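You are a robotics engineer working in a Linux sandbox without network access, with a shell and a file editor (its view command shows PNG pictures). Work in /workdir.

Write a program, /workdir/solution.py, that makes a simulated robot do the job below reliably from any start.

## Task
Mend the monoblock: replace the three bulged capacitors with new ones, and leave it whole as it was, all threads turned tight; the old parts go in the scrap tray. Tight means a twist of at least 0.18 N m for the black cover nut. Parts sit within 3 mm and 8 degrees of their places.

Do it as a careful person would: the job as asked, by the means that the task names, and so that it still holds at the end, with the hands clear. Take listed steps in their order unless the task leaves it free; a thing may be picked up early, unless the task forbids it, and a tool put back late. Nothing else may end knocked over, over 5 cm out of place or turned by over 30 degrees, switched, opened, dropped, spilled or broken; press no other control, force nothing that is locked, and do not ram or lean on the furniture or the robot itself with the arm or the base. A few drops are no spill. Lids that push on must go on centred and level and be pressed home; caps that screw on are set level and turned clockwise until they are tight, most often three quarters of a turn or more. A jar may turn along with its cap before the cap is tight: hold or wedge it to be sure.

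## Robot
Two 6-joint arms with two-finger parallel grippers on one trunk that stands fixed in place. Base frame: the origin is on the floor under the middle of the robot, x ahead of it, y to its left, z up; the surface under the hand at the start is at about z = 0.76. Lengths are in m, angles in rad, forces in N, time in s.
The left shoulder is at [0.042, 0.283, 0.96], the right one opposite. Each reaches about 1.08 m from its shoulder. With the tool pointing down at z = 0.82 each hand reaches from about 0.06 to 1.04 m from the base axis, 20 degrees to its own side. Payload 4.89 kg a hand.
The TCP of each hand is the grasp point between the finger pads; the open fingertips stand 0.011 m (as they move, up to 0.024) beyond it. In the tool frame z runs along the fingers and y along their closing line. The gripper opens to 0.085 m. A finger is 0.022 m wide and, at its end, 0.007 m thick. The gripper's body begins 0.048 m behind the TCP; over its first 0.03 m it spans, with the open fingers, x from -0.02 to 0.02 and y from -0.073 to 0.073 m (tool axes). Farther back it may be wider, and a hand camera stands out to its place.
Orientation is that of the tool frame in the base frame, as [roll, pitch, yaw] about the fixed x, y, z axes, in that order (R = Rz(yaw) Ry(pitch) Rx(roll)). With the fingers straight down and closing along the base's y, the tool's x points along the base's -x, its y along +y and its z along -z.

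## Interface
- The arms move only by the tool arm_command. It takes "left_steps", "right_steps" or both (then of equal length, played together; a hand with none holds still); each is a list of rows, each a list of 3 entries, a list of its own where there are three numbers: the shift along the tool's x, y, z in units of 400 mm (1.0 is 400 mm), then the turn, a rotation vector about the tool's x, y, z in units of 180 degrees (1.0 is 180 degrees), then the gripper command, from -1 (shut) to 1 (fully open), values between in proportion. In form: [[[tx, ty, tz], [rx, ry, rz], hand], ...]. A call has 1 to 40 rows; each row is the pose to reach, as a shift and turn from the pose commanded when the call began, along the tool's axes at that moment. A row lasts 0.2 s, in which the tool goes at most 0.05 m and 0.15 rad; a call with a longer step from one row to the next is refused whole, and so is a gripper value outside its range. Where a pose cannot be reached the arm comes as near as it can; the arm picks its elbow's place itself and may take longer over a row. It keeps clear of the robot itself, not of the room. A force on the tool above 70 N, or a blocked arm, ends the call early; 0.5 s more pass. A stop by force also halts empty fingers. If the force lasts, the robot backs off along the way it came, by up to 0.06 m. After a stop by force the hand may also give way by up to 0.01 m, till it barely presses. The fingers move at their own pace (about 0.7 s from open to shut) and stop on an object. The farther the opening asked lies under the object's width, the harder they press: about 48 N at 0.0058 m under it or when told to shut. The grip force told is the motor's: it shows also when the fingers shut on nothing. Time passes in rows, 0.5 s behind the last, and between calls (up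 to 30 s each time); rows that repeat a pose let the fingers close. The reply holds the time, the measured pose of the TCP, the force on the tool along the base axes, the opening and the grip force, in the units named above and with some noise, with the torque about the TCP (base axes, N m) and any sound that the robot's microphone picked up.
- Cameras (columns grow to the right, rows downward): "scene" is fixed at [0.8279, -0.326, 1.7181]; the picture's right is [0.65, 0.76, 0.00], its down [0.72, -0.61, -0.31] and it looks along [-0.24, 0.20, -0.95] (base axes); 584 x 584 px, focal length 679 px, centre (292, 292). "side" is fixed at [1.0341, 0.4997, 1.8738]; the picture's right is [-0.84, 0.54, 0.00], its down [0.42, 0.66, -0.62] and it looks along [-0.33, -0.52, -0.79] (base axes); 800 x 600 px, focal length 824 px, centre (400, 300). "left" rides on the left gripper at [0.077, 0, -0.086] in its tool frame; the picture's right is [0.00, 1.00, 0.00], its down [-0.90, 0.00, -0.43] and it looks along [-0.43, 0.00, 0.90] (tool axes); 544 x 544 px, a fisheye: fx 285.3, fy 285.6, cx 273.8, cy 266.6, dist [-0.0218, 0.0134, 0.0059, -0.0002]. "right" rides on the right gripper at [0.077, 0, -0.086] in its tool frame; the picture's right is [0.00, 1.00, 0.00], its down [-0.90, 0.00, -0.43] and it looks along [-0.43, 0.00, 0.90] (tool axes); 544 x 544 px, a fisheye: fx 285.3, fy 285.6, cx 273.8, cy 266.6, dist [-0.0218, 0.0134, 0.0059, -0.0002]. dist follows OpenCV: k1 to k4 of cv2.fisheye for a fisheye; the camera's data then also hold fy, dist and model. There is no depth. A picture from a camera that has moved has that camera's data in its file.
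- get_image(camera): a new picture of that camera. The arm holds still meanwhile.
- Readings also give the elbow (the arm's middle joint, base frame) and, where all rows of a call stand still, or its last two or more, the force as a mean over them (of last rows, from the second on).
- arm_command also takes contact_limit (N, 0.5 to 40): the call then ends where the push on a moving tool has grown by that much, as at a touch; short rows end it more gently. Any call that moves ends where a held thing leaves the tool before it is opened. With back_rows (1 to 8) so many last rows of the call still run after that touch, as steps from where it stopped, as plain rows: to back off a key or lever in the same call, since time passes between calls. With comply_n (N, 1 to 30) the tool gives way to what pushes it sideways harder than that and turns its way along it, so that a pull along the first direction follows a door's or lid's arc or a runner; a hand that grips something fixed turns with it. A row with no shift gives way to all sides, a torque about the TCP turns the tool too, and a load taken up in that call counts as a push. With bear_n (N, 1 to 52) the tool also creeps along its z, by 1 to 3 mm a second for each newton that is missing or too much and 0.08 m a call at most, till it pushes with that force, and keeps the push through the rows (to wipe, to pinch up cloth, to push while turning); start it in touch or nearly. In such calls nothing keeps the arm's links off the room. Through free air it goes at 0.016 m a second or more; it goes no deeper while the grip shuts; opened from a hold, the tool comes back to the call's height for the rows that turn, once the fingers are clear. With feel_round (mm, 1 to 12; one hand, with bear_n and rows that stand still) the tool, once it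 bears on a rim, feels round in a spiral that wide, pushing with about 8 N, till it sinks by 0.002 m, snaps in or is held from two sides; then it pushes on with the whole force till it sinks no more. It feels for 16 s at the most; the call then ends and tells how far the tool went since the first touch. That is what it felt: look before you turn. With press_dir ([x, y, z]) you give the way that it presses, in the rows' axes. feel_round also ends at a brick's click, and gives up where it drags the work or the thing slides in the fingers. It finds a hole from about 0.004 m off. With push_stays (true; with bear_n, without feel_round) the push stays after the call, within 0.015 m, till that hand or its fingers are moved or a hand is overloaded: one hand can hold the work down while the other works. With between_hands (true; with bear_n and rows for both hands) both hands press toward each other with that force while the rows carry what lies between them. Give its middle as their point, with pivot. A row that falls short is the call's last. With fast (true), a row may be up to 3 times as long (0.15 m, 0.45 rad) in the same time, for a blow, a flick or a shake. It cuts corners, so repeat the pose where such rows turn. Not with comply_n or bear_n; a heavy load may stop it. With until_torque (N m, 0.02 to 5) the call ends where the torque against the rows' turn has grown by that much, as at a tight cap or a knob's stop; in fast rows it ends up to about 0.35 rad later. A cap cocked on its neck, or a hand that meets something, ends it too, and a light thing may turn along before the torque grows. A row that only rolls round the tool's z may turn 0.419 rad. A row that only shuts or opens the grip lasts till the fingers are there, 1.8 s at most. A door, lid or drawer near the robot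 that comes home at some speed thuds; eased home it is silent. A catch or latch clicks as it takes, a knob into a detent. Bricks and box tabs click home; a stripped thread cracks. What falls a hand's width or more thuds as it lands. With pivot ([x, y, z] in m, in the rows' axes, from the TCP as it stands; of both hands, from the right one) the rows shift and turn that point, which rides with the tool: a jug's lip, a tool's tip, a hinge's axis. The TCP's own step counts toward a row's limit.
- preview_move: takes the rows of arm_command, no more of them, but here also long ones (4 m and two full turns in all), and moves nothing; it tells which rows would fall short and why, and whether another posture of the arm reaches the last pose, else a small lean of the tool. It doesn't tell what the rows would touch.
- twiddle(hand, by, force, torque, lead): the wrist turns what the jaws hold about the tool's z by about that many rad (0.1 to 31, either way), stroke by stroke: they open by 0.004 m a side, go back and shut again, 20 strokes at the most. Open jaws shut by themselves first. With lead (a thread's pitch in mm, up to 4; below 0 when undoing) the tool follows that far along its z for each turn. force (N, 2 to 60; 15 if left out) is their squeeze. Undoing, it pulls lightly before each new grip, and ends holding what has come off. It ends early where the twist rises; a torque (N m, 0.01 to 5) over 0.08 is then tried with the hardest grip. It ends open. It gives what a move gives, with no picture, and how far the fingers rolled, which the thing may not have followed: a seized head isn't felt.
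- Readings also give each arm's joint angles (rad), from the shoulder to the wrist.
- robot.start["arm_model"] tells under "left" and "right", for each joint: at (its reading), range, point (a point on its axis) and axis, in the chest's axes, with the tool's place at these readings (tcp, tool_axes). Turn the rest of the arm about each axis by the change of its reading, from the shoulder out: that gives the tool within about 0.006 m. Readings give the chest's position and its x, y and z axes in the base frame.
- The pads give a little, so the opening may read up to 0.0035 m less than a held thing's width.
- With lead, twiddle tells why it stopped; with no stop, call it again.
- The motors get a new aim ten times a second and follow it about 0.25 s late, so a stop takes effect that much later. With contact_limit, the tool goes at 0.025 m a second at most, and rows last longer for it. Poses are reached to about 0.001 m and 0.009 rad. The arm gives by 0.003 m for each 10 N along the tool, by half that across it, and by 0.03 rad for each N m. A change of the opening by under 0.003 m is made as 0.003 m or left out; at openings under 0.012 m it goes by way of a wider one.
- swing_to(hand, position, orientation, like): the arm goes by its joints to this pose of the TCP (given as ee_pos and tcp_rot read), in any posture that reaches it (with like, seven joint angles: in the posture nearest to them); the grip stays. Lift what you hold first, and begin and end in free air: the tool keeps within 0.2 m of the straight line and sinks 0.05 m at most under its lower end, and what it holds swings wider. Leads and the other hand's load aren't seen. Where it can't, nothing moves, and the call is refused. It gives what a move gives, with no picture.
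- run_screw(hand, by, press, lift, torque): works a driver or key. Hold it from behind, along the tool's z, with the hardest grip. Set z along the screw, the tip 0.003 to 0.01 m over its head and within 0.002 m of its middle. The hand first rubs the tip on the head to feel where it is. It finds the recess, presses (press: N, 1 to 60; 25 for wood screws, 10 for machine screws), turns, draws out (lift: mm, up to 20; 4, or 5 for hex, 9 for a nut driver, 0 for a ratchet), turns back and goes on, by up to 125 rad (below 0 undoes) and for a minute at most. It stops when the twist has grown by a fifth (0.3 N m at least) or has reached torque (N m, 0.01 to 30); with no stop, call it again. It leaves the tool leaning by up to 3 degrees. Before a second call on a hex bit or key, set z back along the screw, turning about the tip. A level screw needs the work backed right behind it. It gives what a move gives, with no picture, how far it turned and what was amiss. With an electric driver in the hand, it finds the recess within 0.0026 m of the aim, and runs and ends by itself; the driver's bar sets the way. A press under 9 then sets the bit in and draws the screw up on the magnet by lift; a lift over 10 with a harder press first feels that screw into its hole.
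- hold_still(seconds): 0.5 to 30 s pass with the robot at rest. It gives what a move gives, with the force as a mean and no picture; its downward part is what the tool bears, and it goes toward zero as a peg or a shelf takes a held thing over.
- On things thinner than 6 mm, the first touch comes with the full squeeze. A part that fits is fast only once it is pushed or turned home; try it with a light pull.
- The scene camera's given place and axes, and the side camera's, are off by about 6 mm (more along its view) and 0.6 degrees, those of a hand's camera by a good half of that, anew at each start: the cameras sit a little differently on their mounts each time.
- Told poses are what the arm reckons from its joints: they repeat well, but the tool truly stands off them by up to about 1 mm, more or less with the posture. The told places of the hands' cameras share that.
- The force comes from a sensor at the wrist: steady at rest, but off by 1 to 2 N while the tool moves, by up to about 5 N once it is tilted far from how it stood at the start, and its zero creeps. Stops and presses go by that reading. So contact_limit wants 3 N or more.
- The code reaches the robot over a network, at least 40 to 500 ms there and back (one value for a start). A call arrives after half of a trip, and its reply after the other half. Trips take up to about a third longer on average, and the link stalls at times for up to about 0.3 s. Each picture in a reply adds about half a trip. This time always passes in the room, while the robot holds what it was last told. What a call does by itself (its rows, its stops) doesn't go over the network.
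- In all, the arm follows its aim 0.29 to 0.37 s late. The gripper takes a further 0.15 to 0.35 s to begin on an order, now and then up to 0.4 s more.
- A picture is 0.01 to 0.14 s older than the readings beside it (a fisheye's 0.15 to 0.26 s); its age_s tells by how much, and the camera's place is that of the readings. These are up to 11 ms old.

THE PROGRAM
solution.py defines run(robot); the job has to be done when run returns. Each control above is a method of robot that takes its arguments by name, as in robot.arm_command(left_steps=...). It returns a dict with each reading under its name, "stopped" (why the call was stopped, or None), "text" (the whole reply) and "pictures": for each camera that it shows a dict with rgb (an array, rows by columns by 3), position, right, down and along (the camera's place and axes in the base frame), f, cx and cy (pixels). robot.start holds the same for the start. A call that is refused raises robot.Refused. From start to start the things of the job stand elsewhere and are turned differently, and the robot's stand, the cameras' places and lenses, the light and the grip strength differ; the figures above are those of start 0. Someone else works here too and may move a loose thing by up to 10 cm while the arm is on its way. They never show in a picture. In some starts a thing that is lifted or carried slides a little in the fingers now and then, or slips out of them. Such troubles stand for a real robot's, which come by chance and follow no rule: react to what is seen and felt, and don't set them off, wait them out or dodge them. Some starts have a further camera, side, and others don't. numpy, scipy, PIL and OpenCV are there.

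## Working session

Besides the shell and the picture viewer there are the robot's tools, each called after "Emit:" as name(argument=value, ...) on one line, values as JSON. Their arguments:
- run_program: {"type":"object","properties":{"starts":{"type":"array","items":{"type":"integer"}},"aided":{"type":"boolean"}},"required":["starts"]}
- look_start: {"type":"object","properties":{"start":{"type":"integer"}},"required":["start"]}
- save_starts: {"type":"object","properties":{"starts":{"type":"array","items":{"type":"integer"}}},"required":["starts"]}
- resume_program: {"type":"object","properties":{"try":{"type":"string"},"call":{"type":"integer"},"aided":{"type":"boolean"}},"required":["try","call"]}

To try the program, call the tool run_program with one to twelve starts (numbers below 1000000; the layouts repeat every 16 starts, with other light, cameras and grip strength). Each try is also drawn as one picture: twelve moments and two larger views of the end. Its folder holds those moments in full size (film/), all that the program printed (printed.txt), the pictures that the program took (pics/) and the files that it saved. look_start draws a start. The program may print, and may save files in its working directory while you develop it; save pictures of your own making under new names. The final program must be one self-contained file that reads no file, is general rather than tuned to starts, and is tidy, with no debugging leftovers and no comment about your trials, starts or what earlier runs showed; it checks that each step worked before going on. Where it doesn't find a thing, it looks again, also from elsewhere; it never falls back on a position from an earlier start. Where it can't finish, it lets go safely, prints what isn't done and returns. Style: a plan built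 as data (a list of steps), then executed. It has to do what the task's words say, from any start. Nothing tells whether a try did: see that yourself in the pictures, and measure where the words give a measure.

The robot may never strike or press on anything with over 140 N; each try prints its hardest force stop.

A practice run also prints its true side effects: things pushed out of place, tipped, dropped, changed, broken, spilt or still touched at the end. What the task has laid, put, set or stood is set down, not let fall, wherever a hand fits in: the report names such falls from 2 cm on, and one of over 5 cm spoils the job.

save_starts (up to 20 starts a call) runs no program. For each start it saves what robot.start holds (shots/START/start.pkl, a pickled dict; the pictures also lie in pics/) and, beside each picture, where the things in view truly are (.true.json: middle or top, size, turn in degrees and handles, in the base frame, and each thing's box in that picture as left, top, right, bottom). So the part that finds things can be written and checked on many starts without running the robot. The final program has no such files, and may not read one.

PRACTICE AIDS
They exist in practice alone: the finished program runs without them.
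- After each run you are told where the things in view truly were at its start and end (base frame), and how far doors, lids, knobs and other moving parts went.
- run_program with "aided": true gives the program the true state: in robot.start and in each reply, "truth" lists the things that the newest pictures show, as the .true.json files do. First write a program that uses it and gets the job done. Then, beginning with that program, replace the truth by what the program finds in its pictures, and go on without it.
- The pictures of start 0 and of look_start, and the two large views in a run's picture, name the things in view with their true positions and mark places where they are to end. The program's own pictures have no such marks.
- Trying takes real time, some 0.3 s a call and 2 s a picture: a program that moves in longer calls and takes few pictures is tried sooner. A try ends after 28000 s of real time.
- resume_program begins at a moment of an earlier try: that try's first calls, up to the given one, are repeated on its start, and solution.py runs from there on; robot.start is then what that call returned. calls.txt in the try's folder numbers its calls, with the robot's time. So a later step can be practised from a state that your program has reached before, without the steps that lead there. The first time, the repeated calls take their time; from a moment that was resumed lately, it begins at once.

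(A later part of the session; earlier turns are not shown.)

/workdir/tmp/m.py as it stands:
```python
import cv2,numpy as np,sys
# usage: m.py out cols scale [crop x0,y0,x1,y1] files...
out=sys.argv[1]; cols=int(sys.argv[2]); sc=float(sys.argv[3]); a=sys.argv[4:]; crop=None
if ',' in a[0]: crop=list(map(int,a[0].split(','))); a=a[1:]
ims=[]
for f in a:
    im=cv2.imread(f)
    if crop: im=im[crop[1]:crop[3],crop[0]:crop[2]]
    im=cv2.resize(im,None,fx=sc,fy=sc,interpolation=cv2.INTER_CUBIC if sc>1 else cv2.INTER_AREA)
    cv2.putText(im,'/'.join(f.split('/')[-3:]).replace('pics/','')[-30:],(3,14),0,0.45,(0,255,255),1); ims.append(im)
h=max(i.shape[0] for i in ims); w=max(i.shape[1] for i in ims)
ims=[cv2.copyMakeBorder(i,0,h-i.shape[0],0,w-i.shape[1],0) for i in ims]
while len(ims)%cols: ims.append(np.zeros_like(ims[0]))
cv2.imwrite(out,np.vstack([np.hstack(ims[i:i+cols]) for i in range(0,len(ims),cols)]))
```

View /workdir/tmp/m_scene0.jpg

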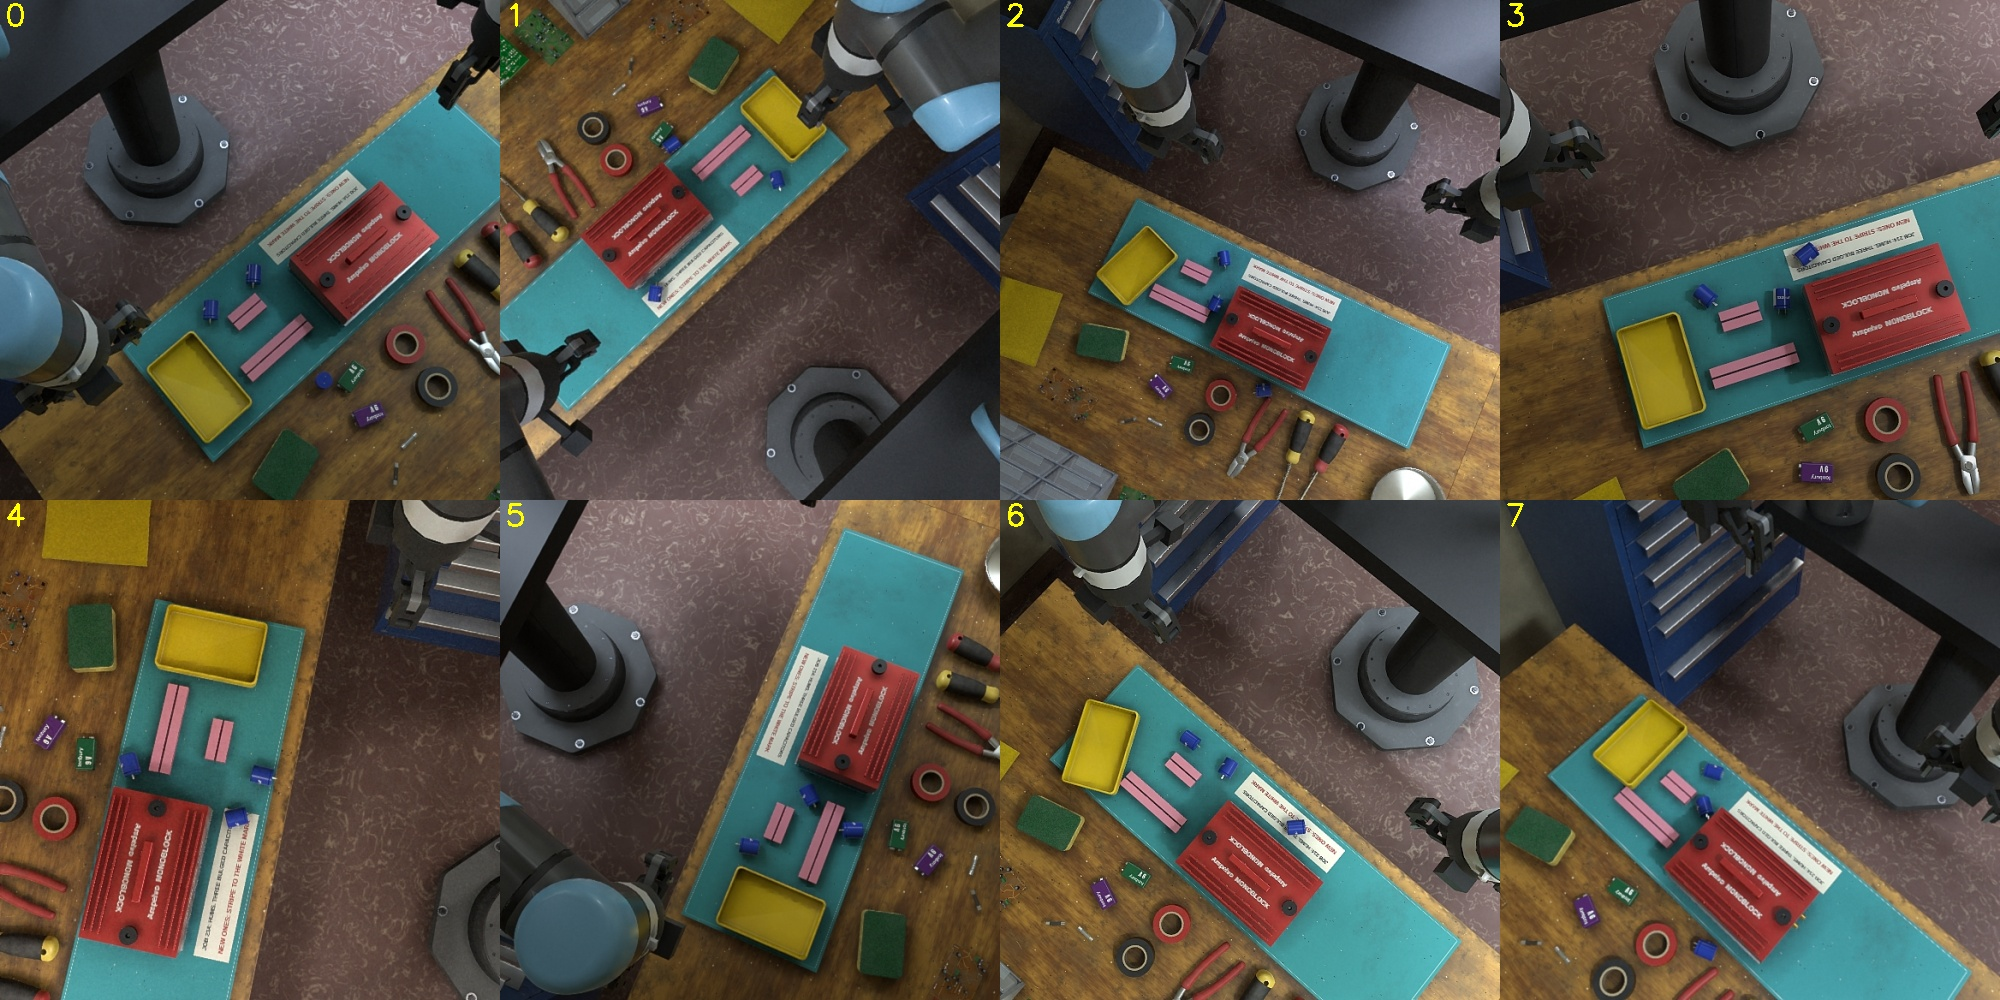

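View /workdir/tmp/m_scene1.jpg

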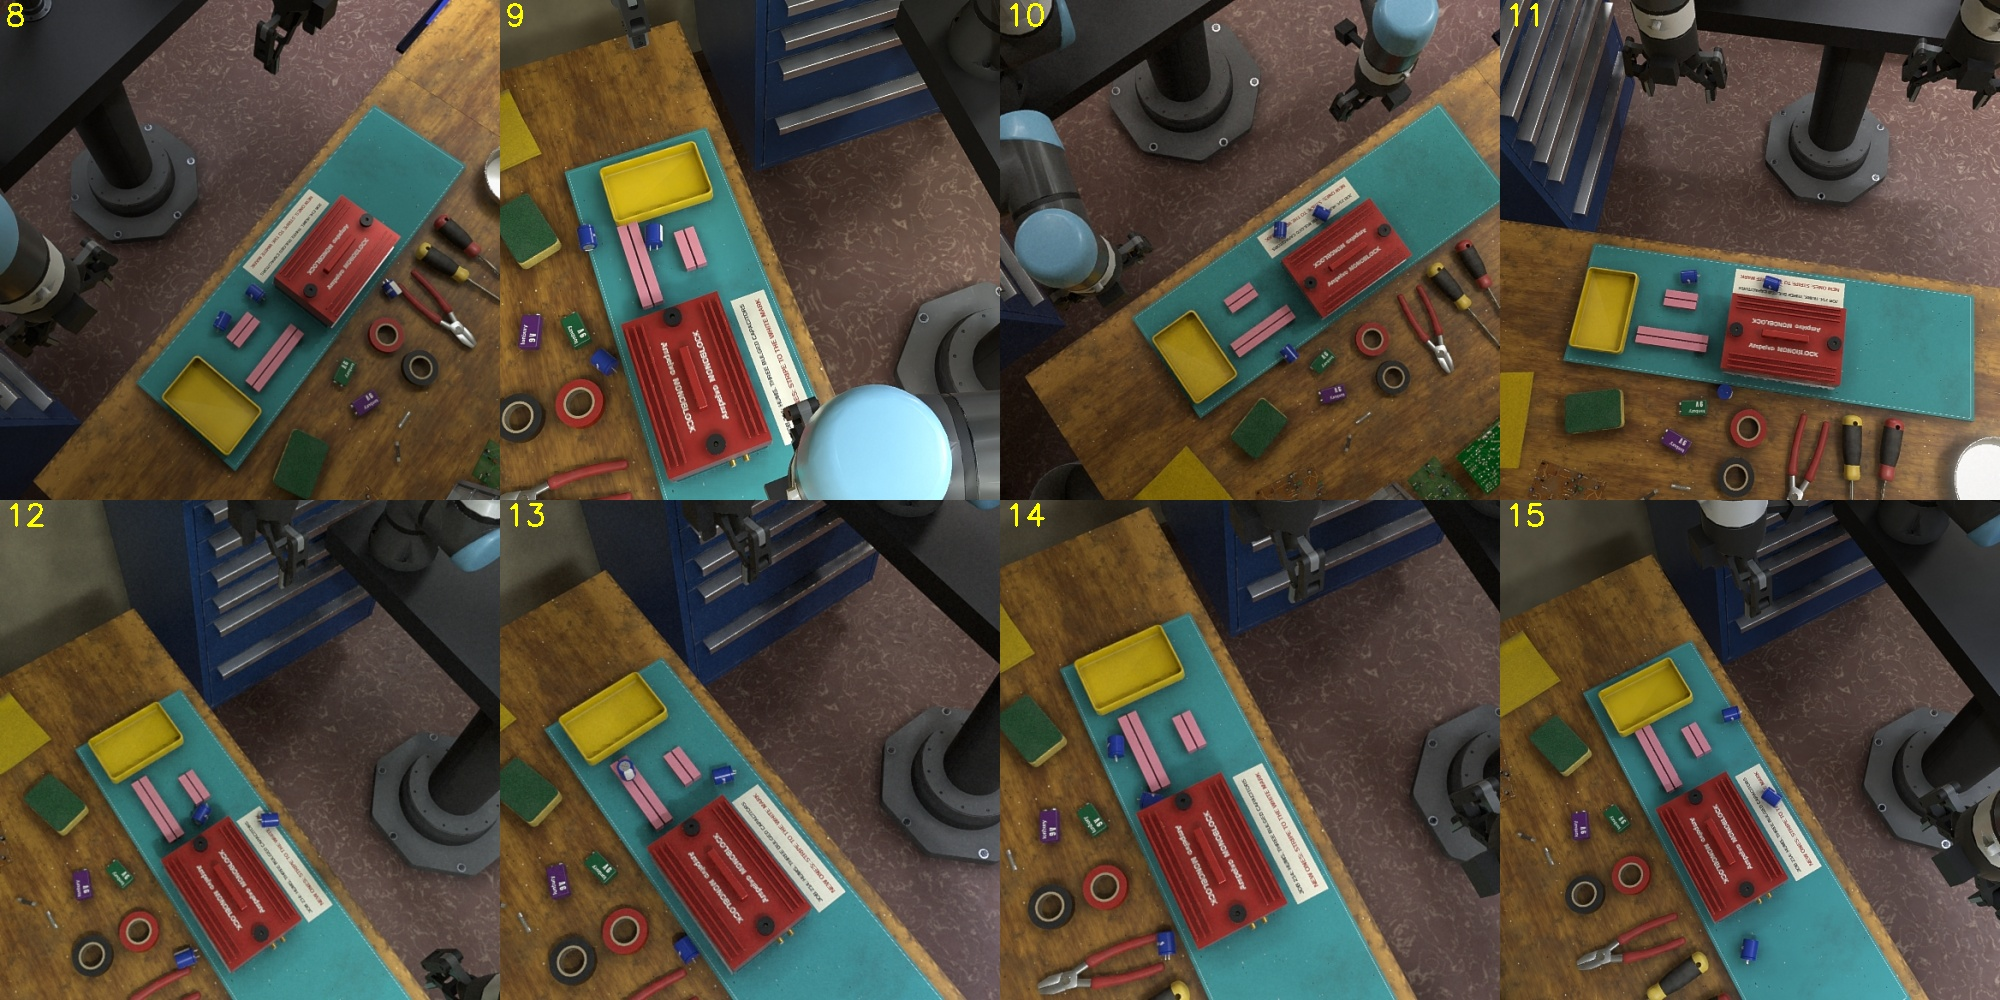

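```bash
cd /workdir; cat tmp/tab.py; python3 tmp/tab.py; ls runs/00[5-8]*/pics runs/010*/pics | grep -v json | tr '\n' ' '
```

```text
import json,pickle,glob,sys
for s in range(16):
    d={}
    for f in glob.glob(f'shots/{s}/pics/*.true.json'):
        for t in json.load(open(f))['things']:
            d[(t['name'],tuple(t.get('centre',t.get('top'))))]=t
    st=pickle.load(open(f'shots/{s}/start.pkl','rb'))
    print('==',s,list(st['pictures']),st['left_ee_pos'],st['right_ee_pos'],st['chest position'],st['left_tcp_rot'])
    for k,t in sorted(d.items()):
        if any(w in k[0] for w in ['cap','cover','tray','chassis','board']) and 'centre' in t:
            print('   ',k[0],t['centre'],t.get('size'),t.get('yaw'),t.get('tilt'),t.get('foot_top_z'))
    print('    others',[ (k[0],k[1]) for k in d if not any(w in k[0] for w in ['cap','cover','tray','chassis','board'])])
== 0 ['scene', 'right', 'left', 'side'] [0.6806, 0.2038, 1.0226] [0.6603, -0.4053, 1.059] [0.0, 0.0001, 0.9599] [-3.141, 0.0, -3.142]
    black cover nut [0.738, -0.093, 0.855] [0.024, 0.024, 0.014] -90.0 0 [0.848, 0.862]
    black cover nut [0.738, 0.073, 0.855] [0.024, 0.024, 0.014] -90.0 0 [0.848, 0.862]
    finned cover [0.738, -0.01, 0.835] [0.2, 0.13, 0.066] -90.0 0 [0.802, 0.868]
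    monoblock chassis [0.738, -0.007, 0.813] [0.207, 0.13, 0.083] -90.0 0 [0.772, 0.855]
    new capacitor [0.645, -0.253, 0.784] [0.025, 0.025, 0.037] 47.0 90 [0.772, 0.797]
    new capacitor [0.646, -0.162, 0.784] [0.025, 0.025, 0.037] 46.0 90 [0.772, 0.797]
    new capacitor [0.845, -0.19, 0.778] [0.025, 0.025, 0.037] -49.0 180 [0.76, 0.797]
    scrap tray [0.723, -0.342, 0.784] [0.095, 0.15, 0.025] -90.0 0 [0.772, 0.797]
    teal job board [0.708, -0.03, 0.772] [0.74, 0.23, 0.025] -90.0 0 [0.76, 0.785]
    others [('cross screwdriver', (0.94, 0.19, 0.775)), ('flat screwdriver', (0.95, 0.135, 0.775)), ('sponge', (0.9, -0.32, 0.776)), ('steel parts dish', (0.92, 0.37, 0.781)), ('pliers', (0.94, 0.042, 0.768)), ('insulating tape', (0.89, -0.05, 0.769))]
== 1 ['scene', 'right', 'left', 'side'] [0.6095, 0.1402, 1.0718] [0.6281, -0.3866, 1.0804] [-0.0001, -0.0002, 0.9601] [3.142, 0.0, 3.142]
    black cover nut [0.738, -0.143, 0.855] [0.024, 0.024, 0.014] -90.0 0 [0.848, 0.862]
    black cover nut [0.738, 0.023, 0.855] [0.024, 0.024, 0.014] -90.0 0 [0.848, 0.862]
    finned cover [0.738, -0.06, 0.835] [0.2, 0.13, 0.066] -90.0 0 [0.802, 0.868]
    monoblock chassis [0.738, -0.057, 0.813] [0.207, 0.13, 0.083] -90.0 0 [0.772, 0.855]
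    new capacitor [0.641, -0.3, 0.784] [0.025, 0.025, 0.037] 63.0 90 [0.772, 0.797]
    new capacitor [0.644, 0.015, 0.784] [0.025, 0.025, 0.037] 39.0 90 [0.772, 0.797]
    new capacitor [0.84, -0.198, 0.772] [0.025, 0.025, 0.037] -6.0 90 [0.755, 0.79]
    scrap tray [0.723, -0.392, 0.784] [0.095, 0.15, 0.025] -90.0 0 [0.772, 0.797]
    teal job board [0.708, -0.08, 0.772] [0.74, 0.23, 0.025] -90.0 0 [0.76, 0.785]
    others [('sponge', (0.9, -0.37, 0.776)), ('block battery', (0.87, -0.202, 0.768)), ('cross screwdriver', (0.94, 0.14, 0.775)), ('flat screwdriver', (0.95, 0.085, 0.775))]
== 2 ['scene', 'right', 'left', 'side'] [0.5329, 0.1727, 1.025] [0.6239, -0.2712, 1.0765] [0.0, -0.0, 0.9601] [-3.14, -0.003, 3.141]
    black cover nut [0.838, -0.093, 0.855] [0.024, 0.024, 0.014] -90.0 0 [0.848, 0.862]
    black cover nut [0.838, 0.073, 0.855] [0.024, 0.024, 0.014] -90.0 0 [0.848, 0.862]
    finned cover [0.838, -0.01, 0.835] [0.2, 0.13, 0.066] -90.0 0 [0.802, 0.868]
    monoblock chassis [0.838, -0.007, 0.813] [0.207, 0.13, 0.083] -90.0 0 [0.772, 0.855]
    new capacitor [0.736, -0.165, 0.784] [0.025, 0.025, 0.037] -55.0 90 [0.772, 0.797]
    new capacitor [0.824, -0.142, 0.784] [0.025, 0.025, 0.037] 87.0 90 [0.772, 0.797]
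    new capacitor [0.946, 0.022, 0.772] [0.025, 0.025, 0.037] 31.0 90 [0.755, 0.79]
    scrap tray [0.825, -0.326, 0.784] [0.095, 0.15, 0.025] 70.0 0 [0.772, 0.797]
    teal job board [0.808, -0.03, 0.772] [0.74, 0.23, 0.025] -90.0 0 [0.76, 0.785]
    others []
== 3 ['scene', 'right', 'left', 'side'] [0.6299, 0.185, 1.0253] [0.5558, -0.3652, 1.0898] [-0.0001, 0.0001, 0.9599] [3.141, 0.0, -3.141]
    black cover nut [0.788, -0.093, 0.855] [0.024, 0.024, 0.014] -90.0 0 [0.848, 0.862]
    black cover nut [0.788, 0.073, 0.855] [0.024, 0.024, 0.014] -90.0 0 [0.848, 0.862]
    finned cover [0.788, -0.01, 0.835] [0.2, 0.13, 0.066] -90.0 0 [0.802, 0.868]
    monoblock chassis [0.788, -0.007, 0.813] [0.207, 0.13, 0.083] -90.0 0 [0.772, 0.855]
    new capacitor [0.673, -0.082, 0.785] [0.025, 0.025, 0.037] 21.0 90 [0.772, 0.797]
    new capacitor [0.691, -0.247, 0.785] [0.025, 0.025, 0.037] -57.0 90 [0.77, 0.799]
    new capacitor [0.73, -0.142, 0.785] [0.025, 0.025, 0.037] 73.0 90 [0.77, 0.799]
    scrap tray [0.773, -0.342, 0.784] [0.095, 0.15, 0.025] -90.0 0 [0.772, 0.797]
    teal job board [0.758, -0.03, 0.772] [0.74, 0.23, 0.025] -90.0 0 [0.76, 0.785]
    others [('cross screwdriver', (0.99, 0.19, 0.775)), ('flat screwdriver', (1.0, 0.135, 0.775))]
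== 4 ['scene', 'right', 'left', 'side'] [0.5464, 0.126, 1.0854] [0.6086, -0.3807, 1.077] [0.0001, 0.0002, 0.96] [-3.141, 0.0, 3.142]
    black cover nut [0.838, -0.093, 0.855] [0.024, 0.024, 0.014] -90.0 0 [0.848, 0.862]
    black cover nut [0.838, 0.073, 0.855] [0.024, 0.024, 0.014] -90.0 0 [0.848, 0.862]
    finned cover [0.838, -0.01, 0.835] [0.2, 0.13, 0.066] -90.0 0 [0.802, 0.868]
    monoblock chassis [0.838, -0.007, 0.813] [0.207, 0.13, 0.083] -90.0 0 [0.772, 0.855]
    new capacitor [0.709, -0.171, 0.784] [0.025, 0.025, 0.037] 89.0 90 [0.772, 0.797]
    new capacitor [0.732, -0.107, 0.784] [0.025, 0.025, 0.037] 112.0 90 [0.772, 0.797]
    new capacitor [0.899, -0.144, 0.784] [0.025, 0.025, 0.037] 29.0 90 [0.772, 0.797]
    scrap tray [0.823, -0.342, 0.784] [0.095, 0.15, 0.025] -90.0 0 [0.772, 0.797]
    teal job board [0.808, -0.03, 0.772] [0.74, 0.23, 0.025] -90.0 0 [0.76, 0.785]
    others []
== 5 ['scene', 'right', 'left', 'side'] [0.6158, 0.1492, 1.0839] [0.6322, -0.4411, 1.0375] [0.0, 0.0001, 0.96] [-3.141, 0.0, -3.141]
    black cover nut [0.788, -0.143, 0.855] [0.024, 0.024, 0.014] -90.0 0 [0.848, 0.862]
    black cover nut [0.788, 0.023, 0.855] [0.024, 0.024, 0.014] -90.0 0 [0.848, 0.862]
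    finned cover [0.788, -0.06, 0.835] [0.2, 0.13, 0.066] -90.0 0 [0.802, 0.868]
    monoblock chassis [0.788, -0.057, 0.813] [0.207, 0.13, 0.083] -90.0 0 [0.772, 0.855]
    new capacitor [0.7, -0.312, 0.784] [0.025, 0.025, 0.037] 103.0 90 [0.772, 0.797]
    new capacitor [0.765, -0.199, 0.784] [0.025, 0.025, 0.037] 46.0 90 [0.772, 0.797]
    new capacitor [0.844, -0.225, 0.784] [0.025, 0.025, 0.037] 112.0 90 [0.772, 0.797]
    scrap tray [0.773, -0.392, 0.784] [0.095, 0.15, 0.025] -90.0 0 [0.772, 0.797]
    teal job board [0.758, -0.08, 0.772] [0.74, 0.23, 0.025] -90.0 0 [0.76, 0.785]
    others [('sponge', (0.95, -0.37, 0.776))]
== 6 ['scene', 'right', 'left', 'side'] [0.5396, 0.1522, 1.0361] [0.574, -0.3471, 1.0657] [-0.0, -0.0001, 0.96] [-3.14, 0.002, -3.142]
    black cover nut [0.738, -0.093, 0.855] [0.024, 0.024, 0.014] -90.0 0 [0.848, 0.862]
    black cover nut [0.738, 0.073, 0.855] [0.024, 0.024, 0.014] -90.0 0 [0.848, 0.862]
    finned cover [0.738, -0.01, 0.835] [0.2, 0.13, 0.066] -90.0 0 [0.802, 0.868]
    monoblock chassis [0.738, -0.007, 0.813] [0.207, 0.13, 0.083] -90.0 0 [0.772, 0.855]
    new capacitor [0.629, 0.007, 0.784] [0.025, 0.025, 0.037] 45.0 90 [0.772, 0.797]
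    new capacitor [0.633, -0.151, 0.784] [0.025, 0.025, 0.037] -80.0 90 [0.772, 0.797]
    new capacitor [0.636, -0.23, 0.784] [0.025, 0.025, 0.037] 5.0 90 [0.772, 0.797]
    scrap tray [0.746, -0.342, 0.784] [0.095, 0.15, 0.025] -64.0 0 [0.772, 0.797]
    teal job board [0.708, -0.03, 0.772] [0.74, 0.23, 0.025] -90.0 0 [0.76, 0.785]
    others [('sponge', (0.9, -0.32, 0.776))]
== 7 ['scene', 'right', 'left', 'side'] [0.5924, 0.146, 1.0208] [0.5481, -0.2972, 1.0973] [0.0002, -0.0001, 0.9599] [3.141, -0.002, 3.14]
    black cover nut [0.838, -0.093, 0.855] [0.024, 0.024, 0.014] -90.0 0 [0.848, 0.862]
    black cover nut [0.838, 0.073, 0.855] [0.024, 0.024, 0.014] -90.0 0 [0.848, 0.862]
    finned cover [0.838, -0.01, 0.835] [0.2, 0.13, 0.066] -90.0 0 [0.802, 0.868]
    monoblock chassis [0.838, -0.007, 0.813] [0.207, 0.13, 0.083] -90.0 0 [0.772, 0.855]
    new capacitor [0.723, -0.184, 0.785] [0.025, 0.025, 0.037] 25.0 90 [0.769, 0.8]
    new capacitor [0.781, -0.145, 0.785] [0.025, 0.025, 0.037] -30.0 90 [0.77, 0.799]
    new capacitor [0.946, 0.009, 0.772] [0.025, 0.025, 0.037] -159.0 90 [0.755, 0.79]
    scrap tray [0.769, -0.316, 0.784] [0.095, 0.15, 0.025] -88.0 0 [0.772, 0.797]
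    teal job board [0.808, -0.03, 0.772] [0.74, 0.23, 0.025] -90.0 0 [0.76, 0.785]
    others []
== 8 ['scene', 'right', 'left', 'side'] [0.5552, 0.0763, 1.0826] [0.5946, -0.4022, 1.0929] [0.0, 0.0, 0.9601] [-3.142, 0.0, -3.141]
    black cover nut [0.788, -0.143, 0.855] [0.024, 0.024, 0.014] -90.0 0 [0.848, 0.862]
    black cover nut [0.788, 0.023, 0.855] [0.024, 0.024, 0.014] -90.0 0 [0.848, 0.862]
    finned cover [0.788, -0.06, 0.835] [0.2, 0.13, 0.066] -90.0 0 [0.802, 0.868]
    monoblock chassis [0.788, -0.056, 0.813] [0.207, 0.13, 0.083] -90.0 0 [0.772, 0.855]
    new capacitor [0.696, -0.273, 0.785] [0.025, 0.025, 0.037] 13.0 90 [0.771, 0.798]
    new capacitor [0.711, -0.192, 0.784] [0.025, 0.025, 0.037] 91.0 90 [0.772, 0.797]
    new capacitor [0.896, -0.021, 0.772] [0.025, 0.025, 0.037] -106.0 90 [0.756, 0.789]
    scrap tray [0.773, -0.392, 0.784] [0.095, 0.15, 0.025] -90.0 0 [0.772, 0.797]
    teal job board [0.758, -0.08, 0.772] [0.74, 0.23, 0.025] -90.0 0 [0.76, 0.785]
    others []
== 9 ['scene', 'right', 'left', 'side'] [0.6086, 0.1154, 1.0226] [0.6237, -0.4391, 1.0732] [0.0, 0.0001, 0.9601] [3.142, 0.0, -3.141]
    black cover nut [0.688, -0.143, 0.855] [0.024, 0.024, 0.014] -90.0 0 [0.848, 0.862]
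    black cover nut [0.688, 0.023, 0.855] [0.024, 0.024, 0.014] -90.0 0 [0.848, 0.862]
    finned cover [0.688, -0.06, 0.835] [0.2, 0.13, 0.066] -90.0 0 [0.802, 0.868]
    monoblock chassis [0.688, -0.057, 0.813] [0.207, 0.13, 0.083] -90.0 0 [0.772, 0.855]
    new capacitor [0.678, -0.29, 0.784] [0.025, 0.025, 0.037] -17.0 90 [0.771, 0.797]
    new capacitor [0.767, -0.327, 0.785] [0.025, 0.025, 0.037] 175.0 90 [0.77, 0.799]
    new capacitor [0.793, -0.14, 0.772] [0.025, 0.025, 0.037] 122.0 90 [0.76, 0.785]
    scrap tray [0.647, -0.373, 0.784] [0.095, 0.15, 0.025] -91.0 0 [0.772, 0.797]
    teal job board [0.658, -0.08, 0.772] [0.74, 0.23, 0.025] -90.0 0 [0.76, 0.785]
    others [('cross screwdriver', (0.89, 0.14, 0.775)), ('flat screwdriver', (0.9, 0.085, 0.775)), ('sponge', (0.85, -0.37, 0.776)), ('pliers', (0.89, -0.008, 0.768)), ('insulating tape', (0.84, -0.1, 0.769)), ('steel parts dish', (0.87, 0.32, 0.781))]
== 10 ['scene', 'right', 'left', 'side'] [0.5537, 0.0857, 1.0258] [0.572, -0.4023, 1.1172] [0.0001, 0.0001, 0.9598] [3.141, 0.0, 3.141]
    black cover nut [0.738, -0.143, 0.855] [0.024, 0.024, 0.014] -90.0 0 [0.848, 0.862]
    black cover nut [0.738, 0.023, 0.855] [0.024, 0.024, 0.014] -90.0 0 [0.848, 0.862]
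    finned cover [0.738, -0.06, 0.835] [0.2, 0.13, 0.066] -90.0 0 [0.802, 0.868]
    monoblock chassis [0.738, -0.057, 0.813] [0.207, 0.13, 0.083] -90.0 0 [0.772, 0.855]
    new capacitor [0.623, -0.124, 0.785] [0.025, 0.025, 0.037] 50.0 90 [0.77, 0.799]
    new capacitor [0.637, -0.039, 0.785] [0.025, 0.025, 0.037] -63.0 90 [0.769, 0.8]
    new capacitor [0.825, -0.244, 0.784] [0.025, 0.025, 0.037] 91.0 89 [0.769, 0.799]
    scrap tray [0.723, -0.392, 0.784] [0.095, 0.15, 0.025] -90.0 0 [0.772, 0.797]
    teal job board [0.708, -0.08, 0.772] [0.74, 0.23, 0.025] -90.0 0 [0.76, 0.785]
    others []
== 11 ['scene', 'right', 'left', 'side'] [0.5566, 0.0666, 1.0997] [0.5739, -0.3243, 1.0585] [0.0001, 0.0001, 0.9601] [-3.142, 0.0, -3.141]
    black cover nut [0.888, -0.193, 0.855] [0.024, 0.024, 0.014] -90.0 0 [0.848, 0.862]
    black cover nut [0.888, -0.027, 0.855] [0.024, 0.024, 0.014] -90.0 0 [0.848, 0.862]
    finned cover [0.888, -0.11, 0.835] [0.2, 0.13, 0.066] -90.0 0 [0.802, 0.868]
    new capacitor [0.779, -0.14, 0.784] [0.025, 0.025, 0.037] -10.0 90 [0.771, 0.797]
    new capacitor [0.787, -0.297, 0.784] [0.025, 0.025, 0.037] 14.0 90 [0.771, 0.797]
    new capacitor [0.986, -0.2, 0.778] [0.025, 0.025, 0.037] -106.0 180 [0.76, 0.797]
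    scrap tray [0.873, -0.442, 0.784] [0.095, 0.15, 0.025] -90.0 0 [0.772, 0.797]
    teal job board [0.858, -0.13, 0.772] [0.74, 0.23, 0.025] -90.0 0 [0.76, 0.785]
    others []
== 12 ['scene', 'right', 'left', 'side'] [0.6755, 0.2908, 1.0559] [0.5124, -0.3165, 1.1233] [0.0, -0.0001, 0.9601] [-3.138, 0.0, -3.142]
    black cover nut [0.788, -0.093, 0.855] [0.024, 0.024, 0.014] -90.0 0 [0.848, 0.862]
    black cover nut [0.788, 0.073, 0.855] [0.024, 0.024, 0.014] -90.0 0 [0.848, 0.862]
    finned cover [0.788, -0.01, 0.835] [0.2, 0.13, 0.066] -90.0 0 [0.802, 0.868]
    monoblock chassis [0.788, -0.006, 0.813] [0.207, 0.13, 0.083] -90.0 0 [0.772, 0.855]
    new capacitor [0.661, -0.083, 0.784] [0.025, 0.025, 0.037] 60.0 90 [0.772, 0.797]
    new capacitor [0.747, -0.159, 0.784] [0.025, 0.025, 0.037] -63.0 90 [0.772, 0.797]
    new capacitor [0.897, 0.028, 0.772] [0.025, 0.025, 0.037] 77.0 90 [0.758, 0.787]
    scrap tray [0.773, -0.342, 0.784] [0.095, 0.15, 0.025] -90.0 0 [0.772, 0.797]
    teal job board [0.758, -0.03, 0.772] [0.74, 0.23, 0.025] -90.0 0 [0.76, 0.785]
    others [('steel parts dish', (0.97, 0.37, 0.781)), ('cross screwdriver', (0.99, 0.19, 0.775)), ('steel cup', (0.94, 0.51, 0.785)), ('flat screwdriver', (1.0, 0.135, 0.775))]
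== 13 ['scene', 'right', 'left', 'side'] [0.5257, 0.1948, 1.0873] [0.5571, -0.3124, 1.0484] [0.0, 0.0, 0.9599] [3.142, 0.0, -3.141]
    black cover nut [0.788, -0.093, 0.855] [0.024, 0.024, 0.014] -90.0 0 [0.848, 0.862]
    black cover nut [0.788, 0.073, 0.855] [0.024, 0.024, 0.014] -90.0 0 [0.848, 0.862]
    finned cover [0.788, -0.01, 0.835] [0.2, 0.13, 0.066] -90.0 0 [0.802, 0.868]
    monoblock chassis [0.788, -0.007, 0.813] [0.207, 0.13, 0.083] -90.0 0 [0.772, 0.855]
    new capacitor [0.689, -0.155, 0.784] [0.025, 0.025, 0.037] 68.0 90 [0.772, 0.797]
    new capacitor [0.808, -0.246, 0.796] [0.025, 0.025, 0.037] -94.0 0 [0.778, 0.815]
    new capacitor [0.886, 0.026, 0.772] [0.025, 0.025, 0.037] 1.0 90 [0.76, 0.785]
    scrap tray [0.773, -0.342, 0.784] [0.095, 0.15, 0.025] -90.0 0 [0.772, 0.797]
    teal job board [0.758, -0.03, 0.772] [0.74, 0.23, 0.025] -90.0 0 [0.76, 0.785]
    others []
== 14 ['scene', 'right', 'left', 'side'] [0.5509, 0.1047, 1.0742] [0.5727, -0.2948, 1.0719] [0.0, -0.0001, 0.96] [3.141, -0.002, -3.141]
    black cover nut [0.788, -0.143, 0.855] [0.024, 0.024, 0.014] -90.0 0 [0.848, 0.862]
    black cover nut [0.788, 0.023, 0.855] [0.024, 0.024, 0.014] -90.0 0 [0.848, 0.862]
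    finned cover [0.788, -0.06, 0.835] [0.2, 0.13, 0.066] -90.0 0 [0.802, 0.868]
    monoblock chassis [0.788, -0.057, 0.813] [0.207, 0.13, 0.083] -90.0 0 [0.772, 0.855]
    new capacitor [0.832, -0.184, 0.785] [0.025, 0.025, 0.037] 52.0 90 [0.77, 0.799]
    new capacitor [0.845, -0.282, 0.785] [0.025, 0.025, 0.037] 158.0 90 [0.771, 0.798]
    new capacitor [0.896, 0.012, 0.772] [0.025, 0.025, 0.037] 160.0 90 [0.755, 0.79]
    scrap tray [0.773, -0.392, 0.784] [0.095, 0.15, 0.025] -90.0 0 [0.772, 0.797]
    teal job board [0.758, -0.08, 0.772] [0.74, 0.23, 0.025] -90.0 0 [0.76, 0.785]
    others []
== 15 ['scene', 'right', 'left', 'side'] [0.5308, 0.1805, 1.0964] [0.5622, -0.2654, 1.0872] [-0.0001, -0.0001, 0.9598] [3.141, 0.002, 3.141]
    black cover nut [0.738, -0.093, 0.855] [0.024, 0.024, 0.014] -90.0 0 [0.848, 0.862]
    black cover nut [0.738, 0.073, 0.855] [0.024, 0.024, 0.014] -90.0 0 [0.848, 0.862]
    finned cover [0.738, -0.01, 0.835] [0.2, 0.13, 0.066] -90.0 0 [0.802, 0.868]
    monoblock chassis [0.738, -0.007, 0.813] [0.207, 0.13, 0.083] -90.0 0 [0.772, 0.855]
    new capacitor [0.601, -0.219, 0.784] [0.025, 0.025, 0.037] 81.0 89 [0.769, 0.799]
    new capacitor [0.621, -0.05, 0.785] [0.025, 0.025, 0.037] 23.0 90 [0.77, 0.799]
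    new capacitor [0.779, 0.152, 0.785] [0.025, 0.025, 0.037] -40.0 90 [0.77, 0.799]
    scrap tray [0.724, -0.327, 0.784] [0.095, 0.15, 0.025] 91.0 0 [0.772, 0.797]
    teal job board [0.708, -0.03, 0.772] [0.74, 0.23, 0.025] -90.0 0 [0.76, 0.785]
    others []
runs/005_start0/pics: 030_right.png 033_right.png 036_right.png 038_right.png 043_right.png 047_right.png 050_right.png 053_right.png 063_right.png 065_right.png  runs/006_start0/pics: 067_right.png 073_right.png 075_right.png 076_side.png  runs/007_start0/pics: 077_side.png 079_right.png 085_right.png 087_right.png 090_right.png 092_right.png 094_scene.png  runs/008_start0/pics: 095_scene.png 098_right.png 106_right.png 113_right.png 115_right.png 117_right.png 126_right.png 128_right.png 134_right.png 137_right.png  runs/010_start0/pics: 096_scene.png 136_right.png 147_left.png 148_side.png 149_right.png 154_right.png 155_scene.png 163_right.png 225_right.png 
```

```bash
cd /workdir; python3 tmp/m.py tmp/a.jpg 3 1.2 runs/007_start0/pics/085_right.png runs/007_start0/pics/087_right.png runs/007_start0/pics/090_right.png runs/008_start0/pics/113_right.png runs/008_start0/pics/126_right.png runs/008_start0/pics/137_right.png; python3 tmp/m.py tmp/b.jpg 3 1.2 runs/005_start0/pics/030_right.png runs/005_start0/pics/036_right.png runs/005_start0/pics/063_right.png runs/008_start0/pics/106_right.png runs/008_start0/pics/128_right.png runs/010_start0/pics/154_right.png
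```

```text
(no output)
```

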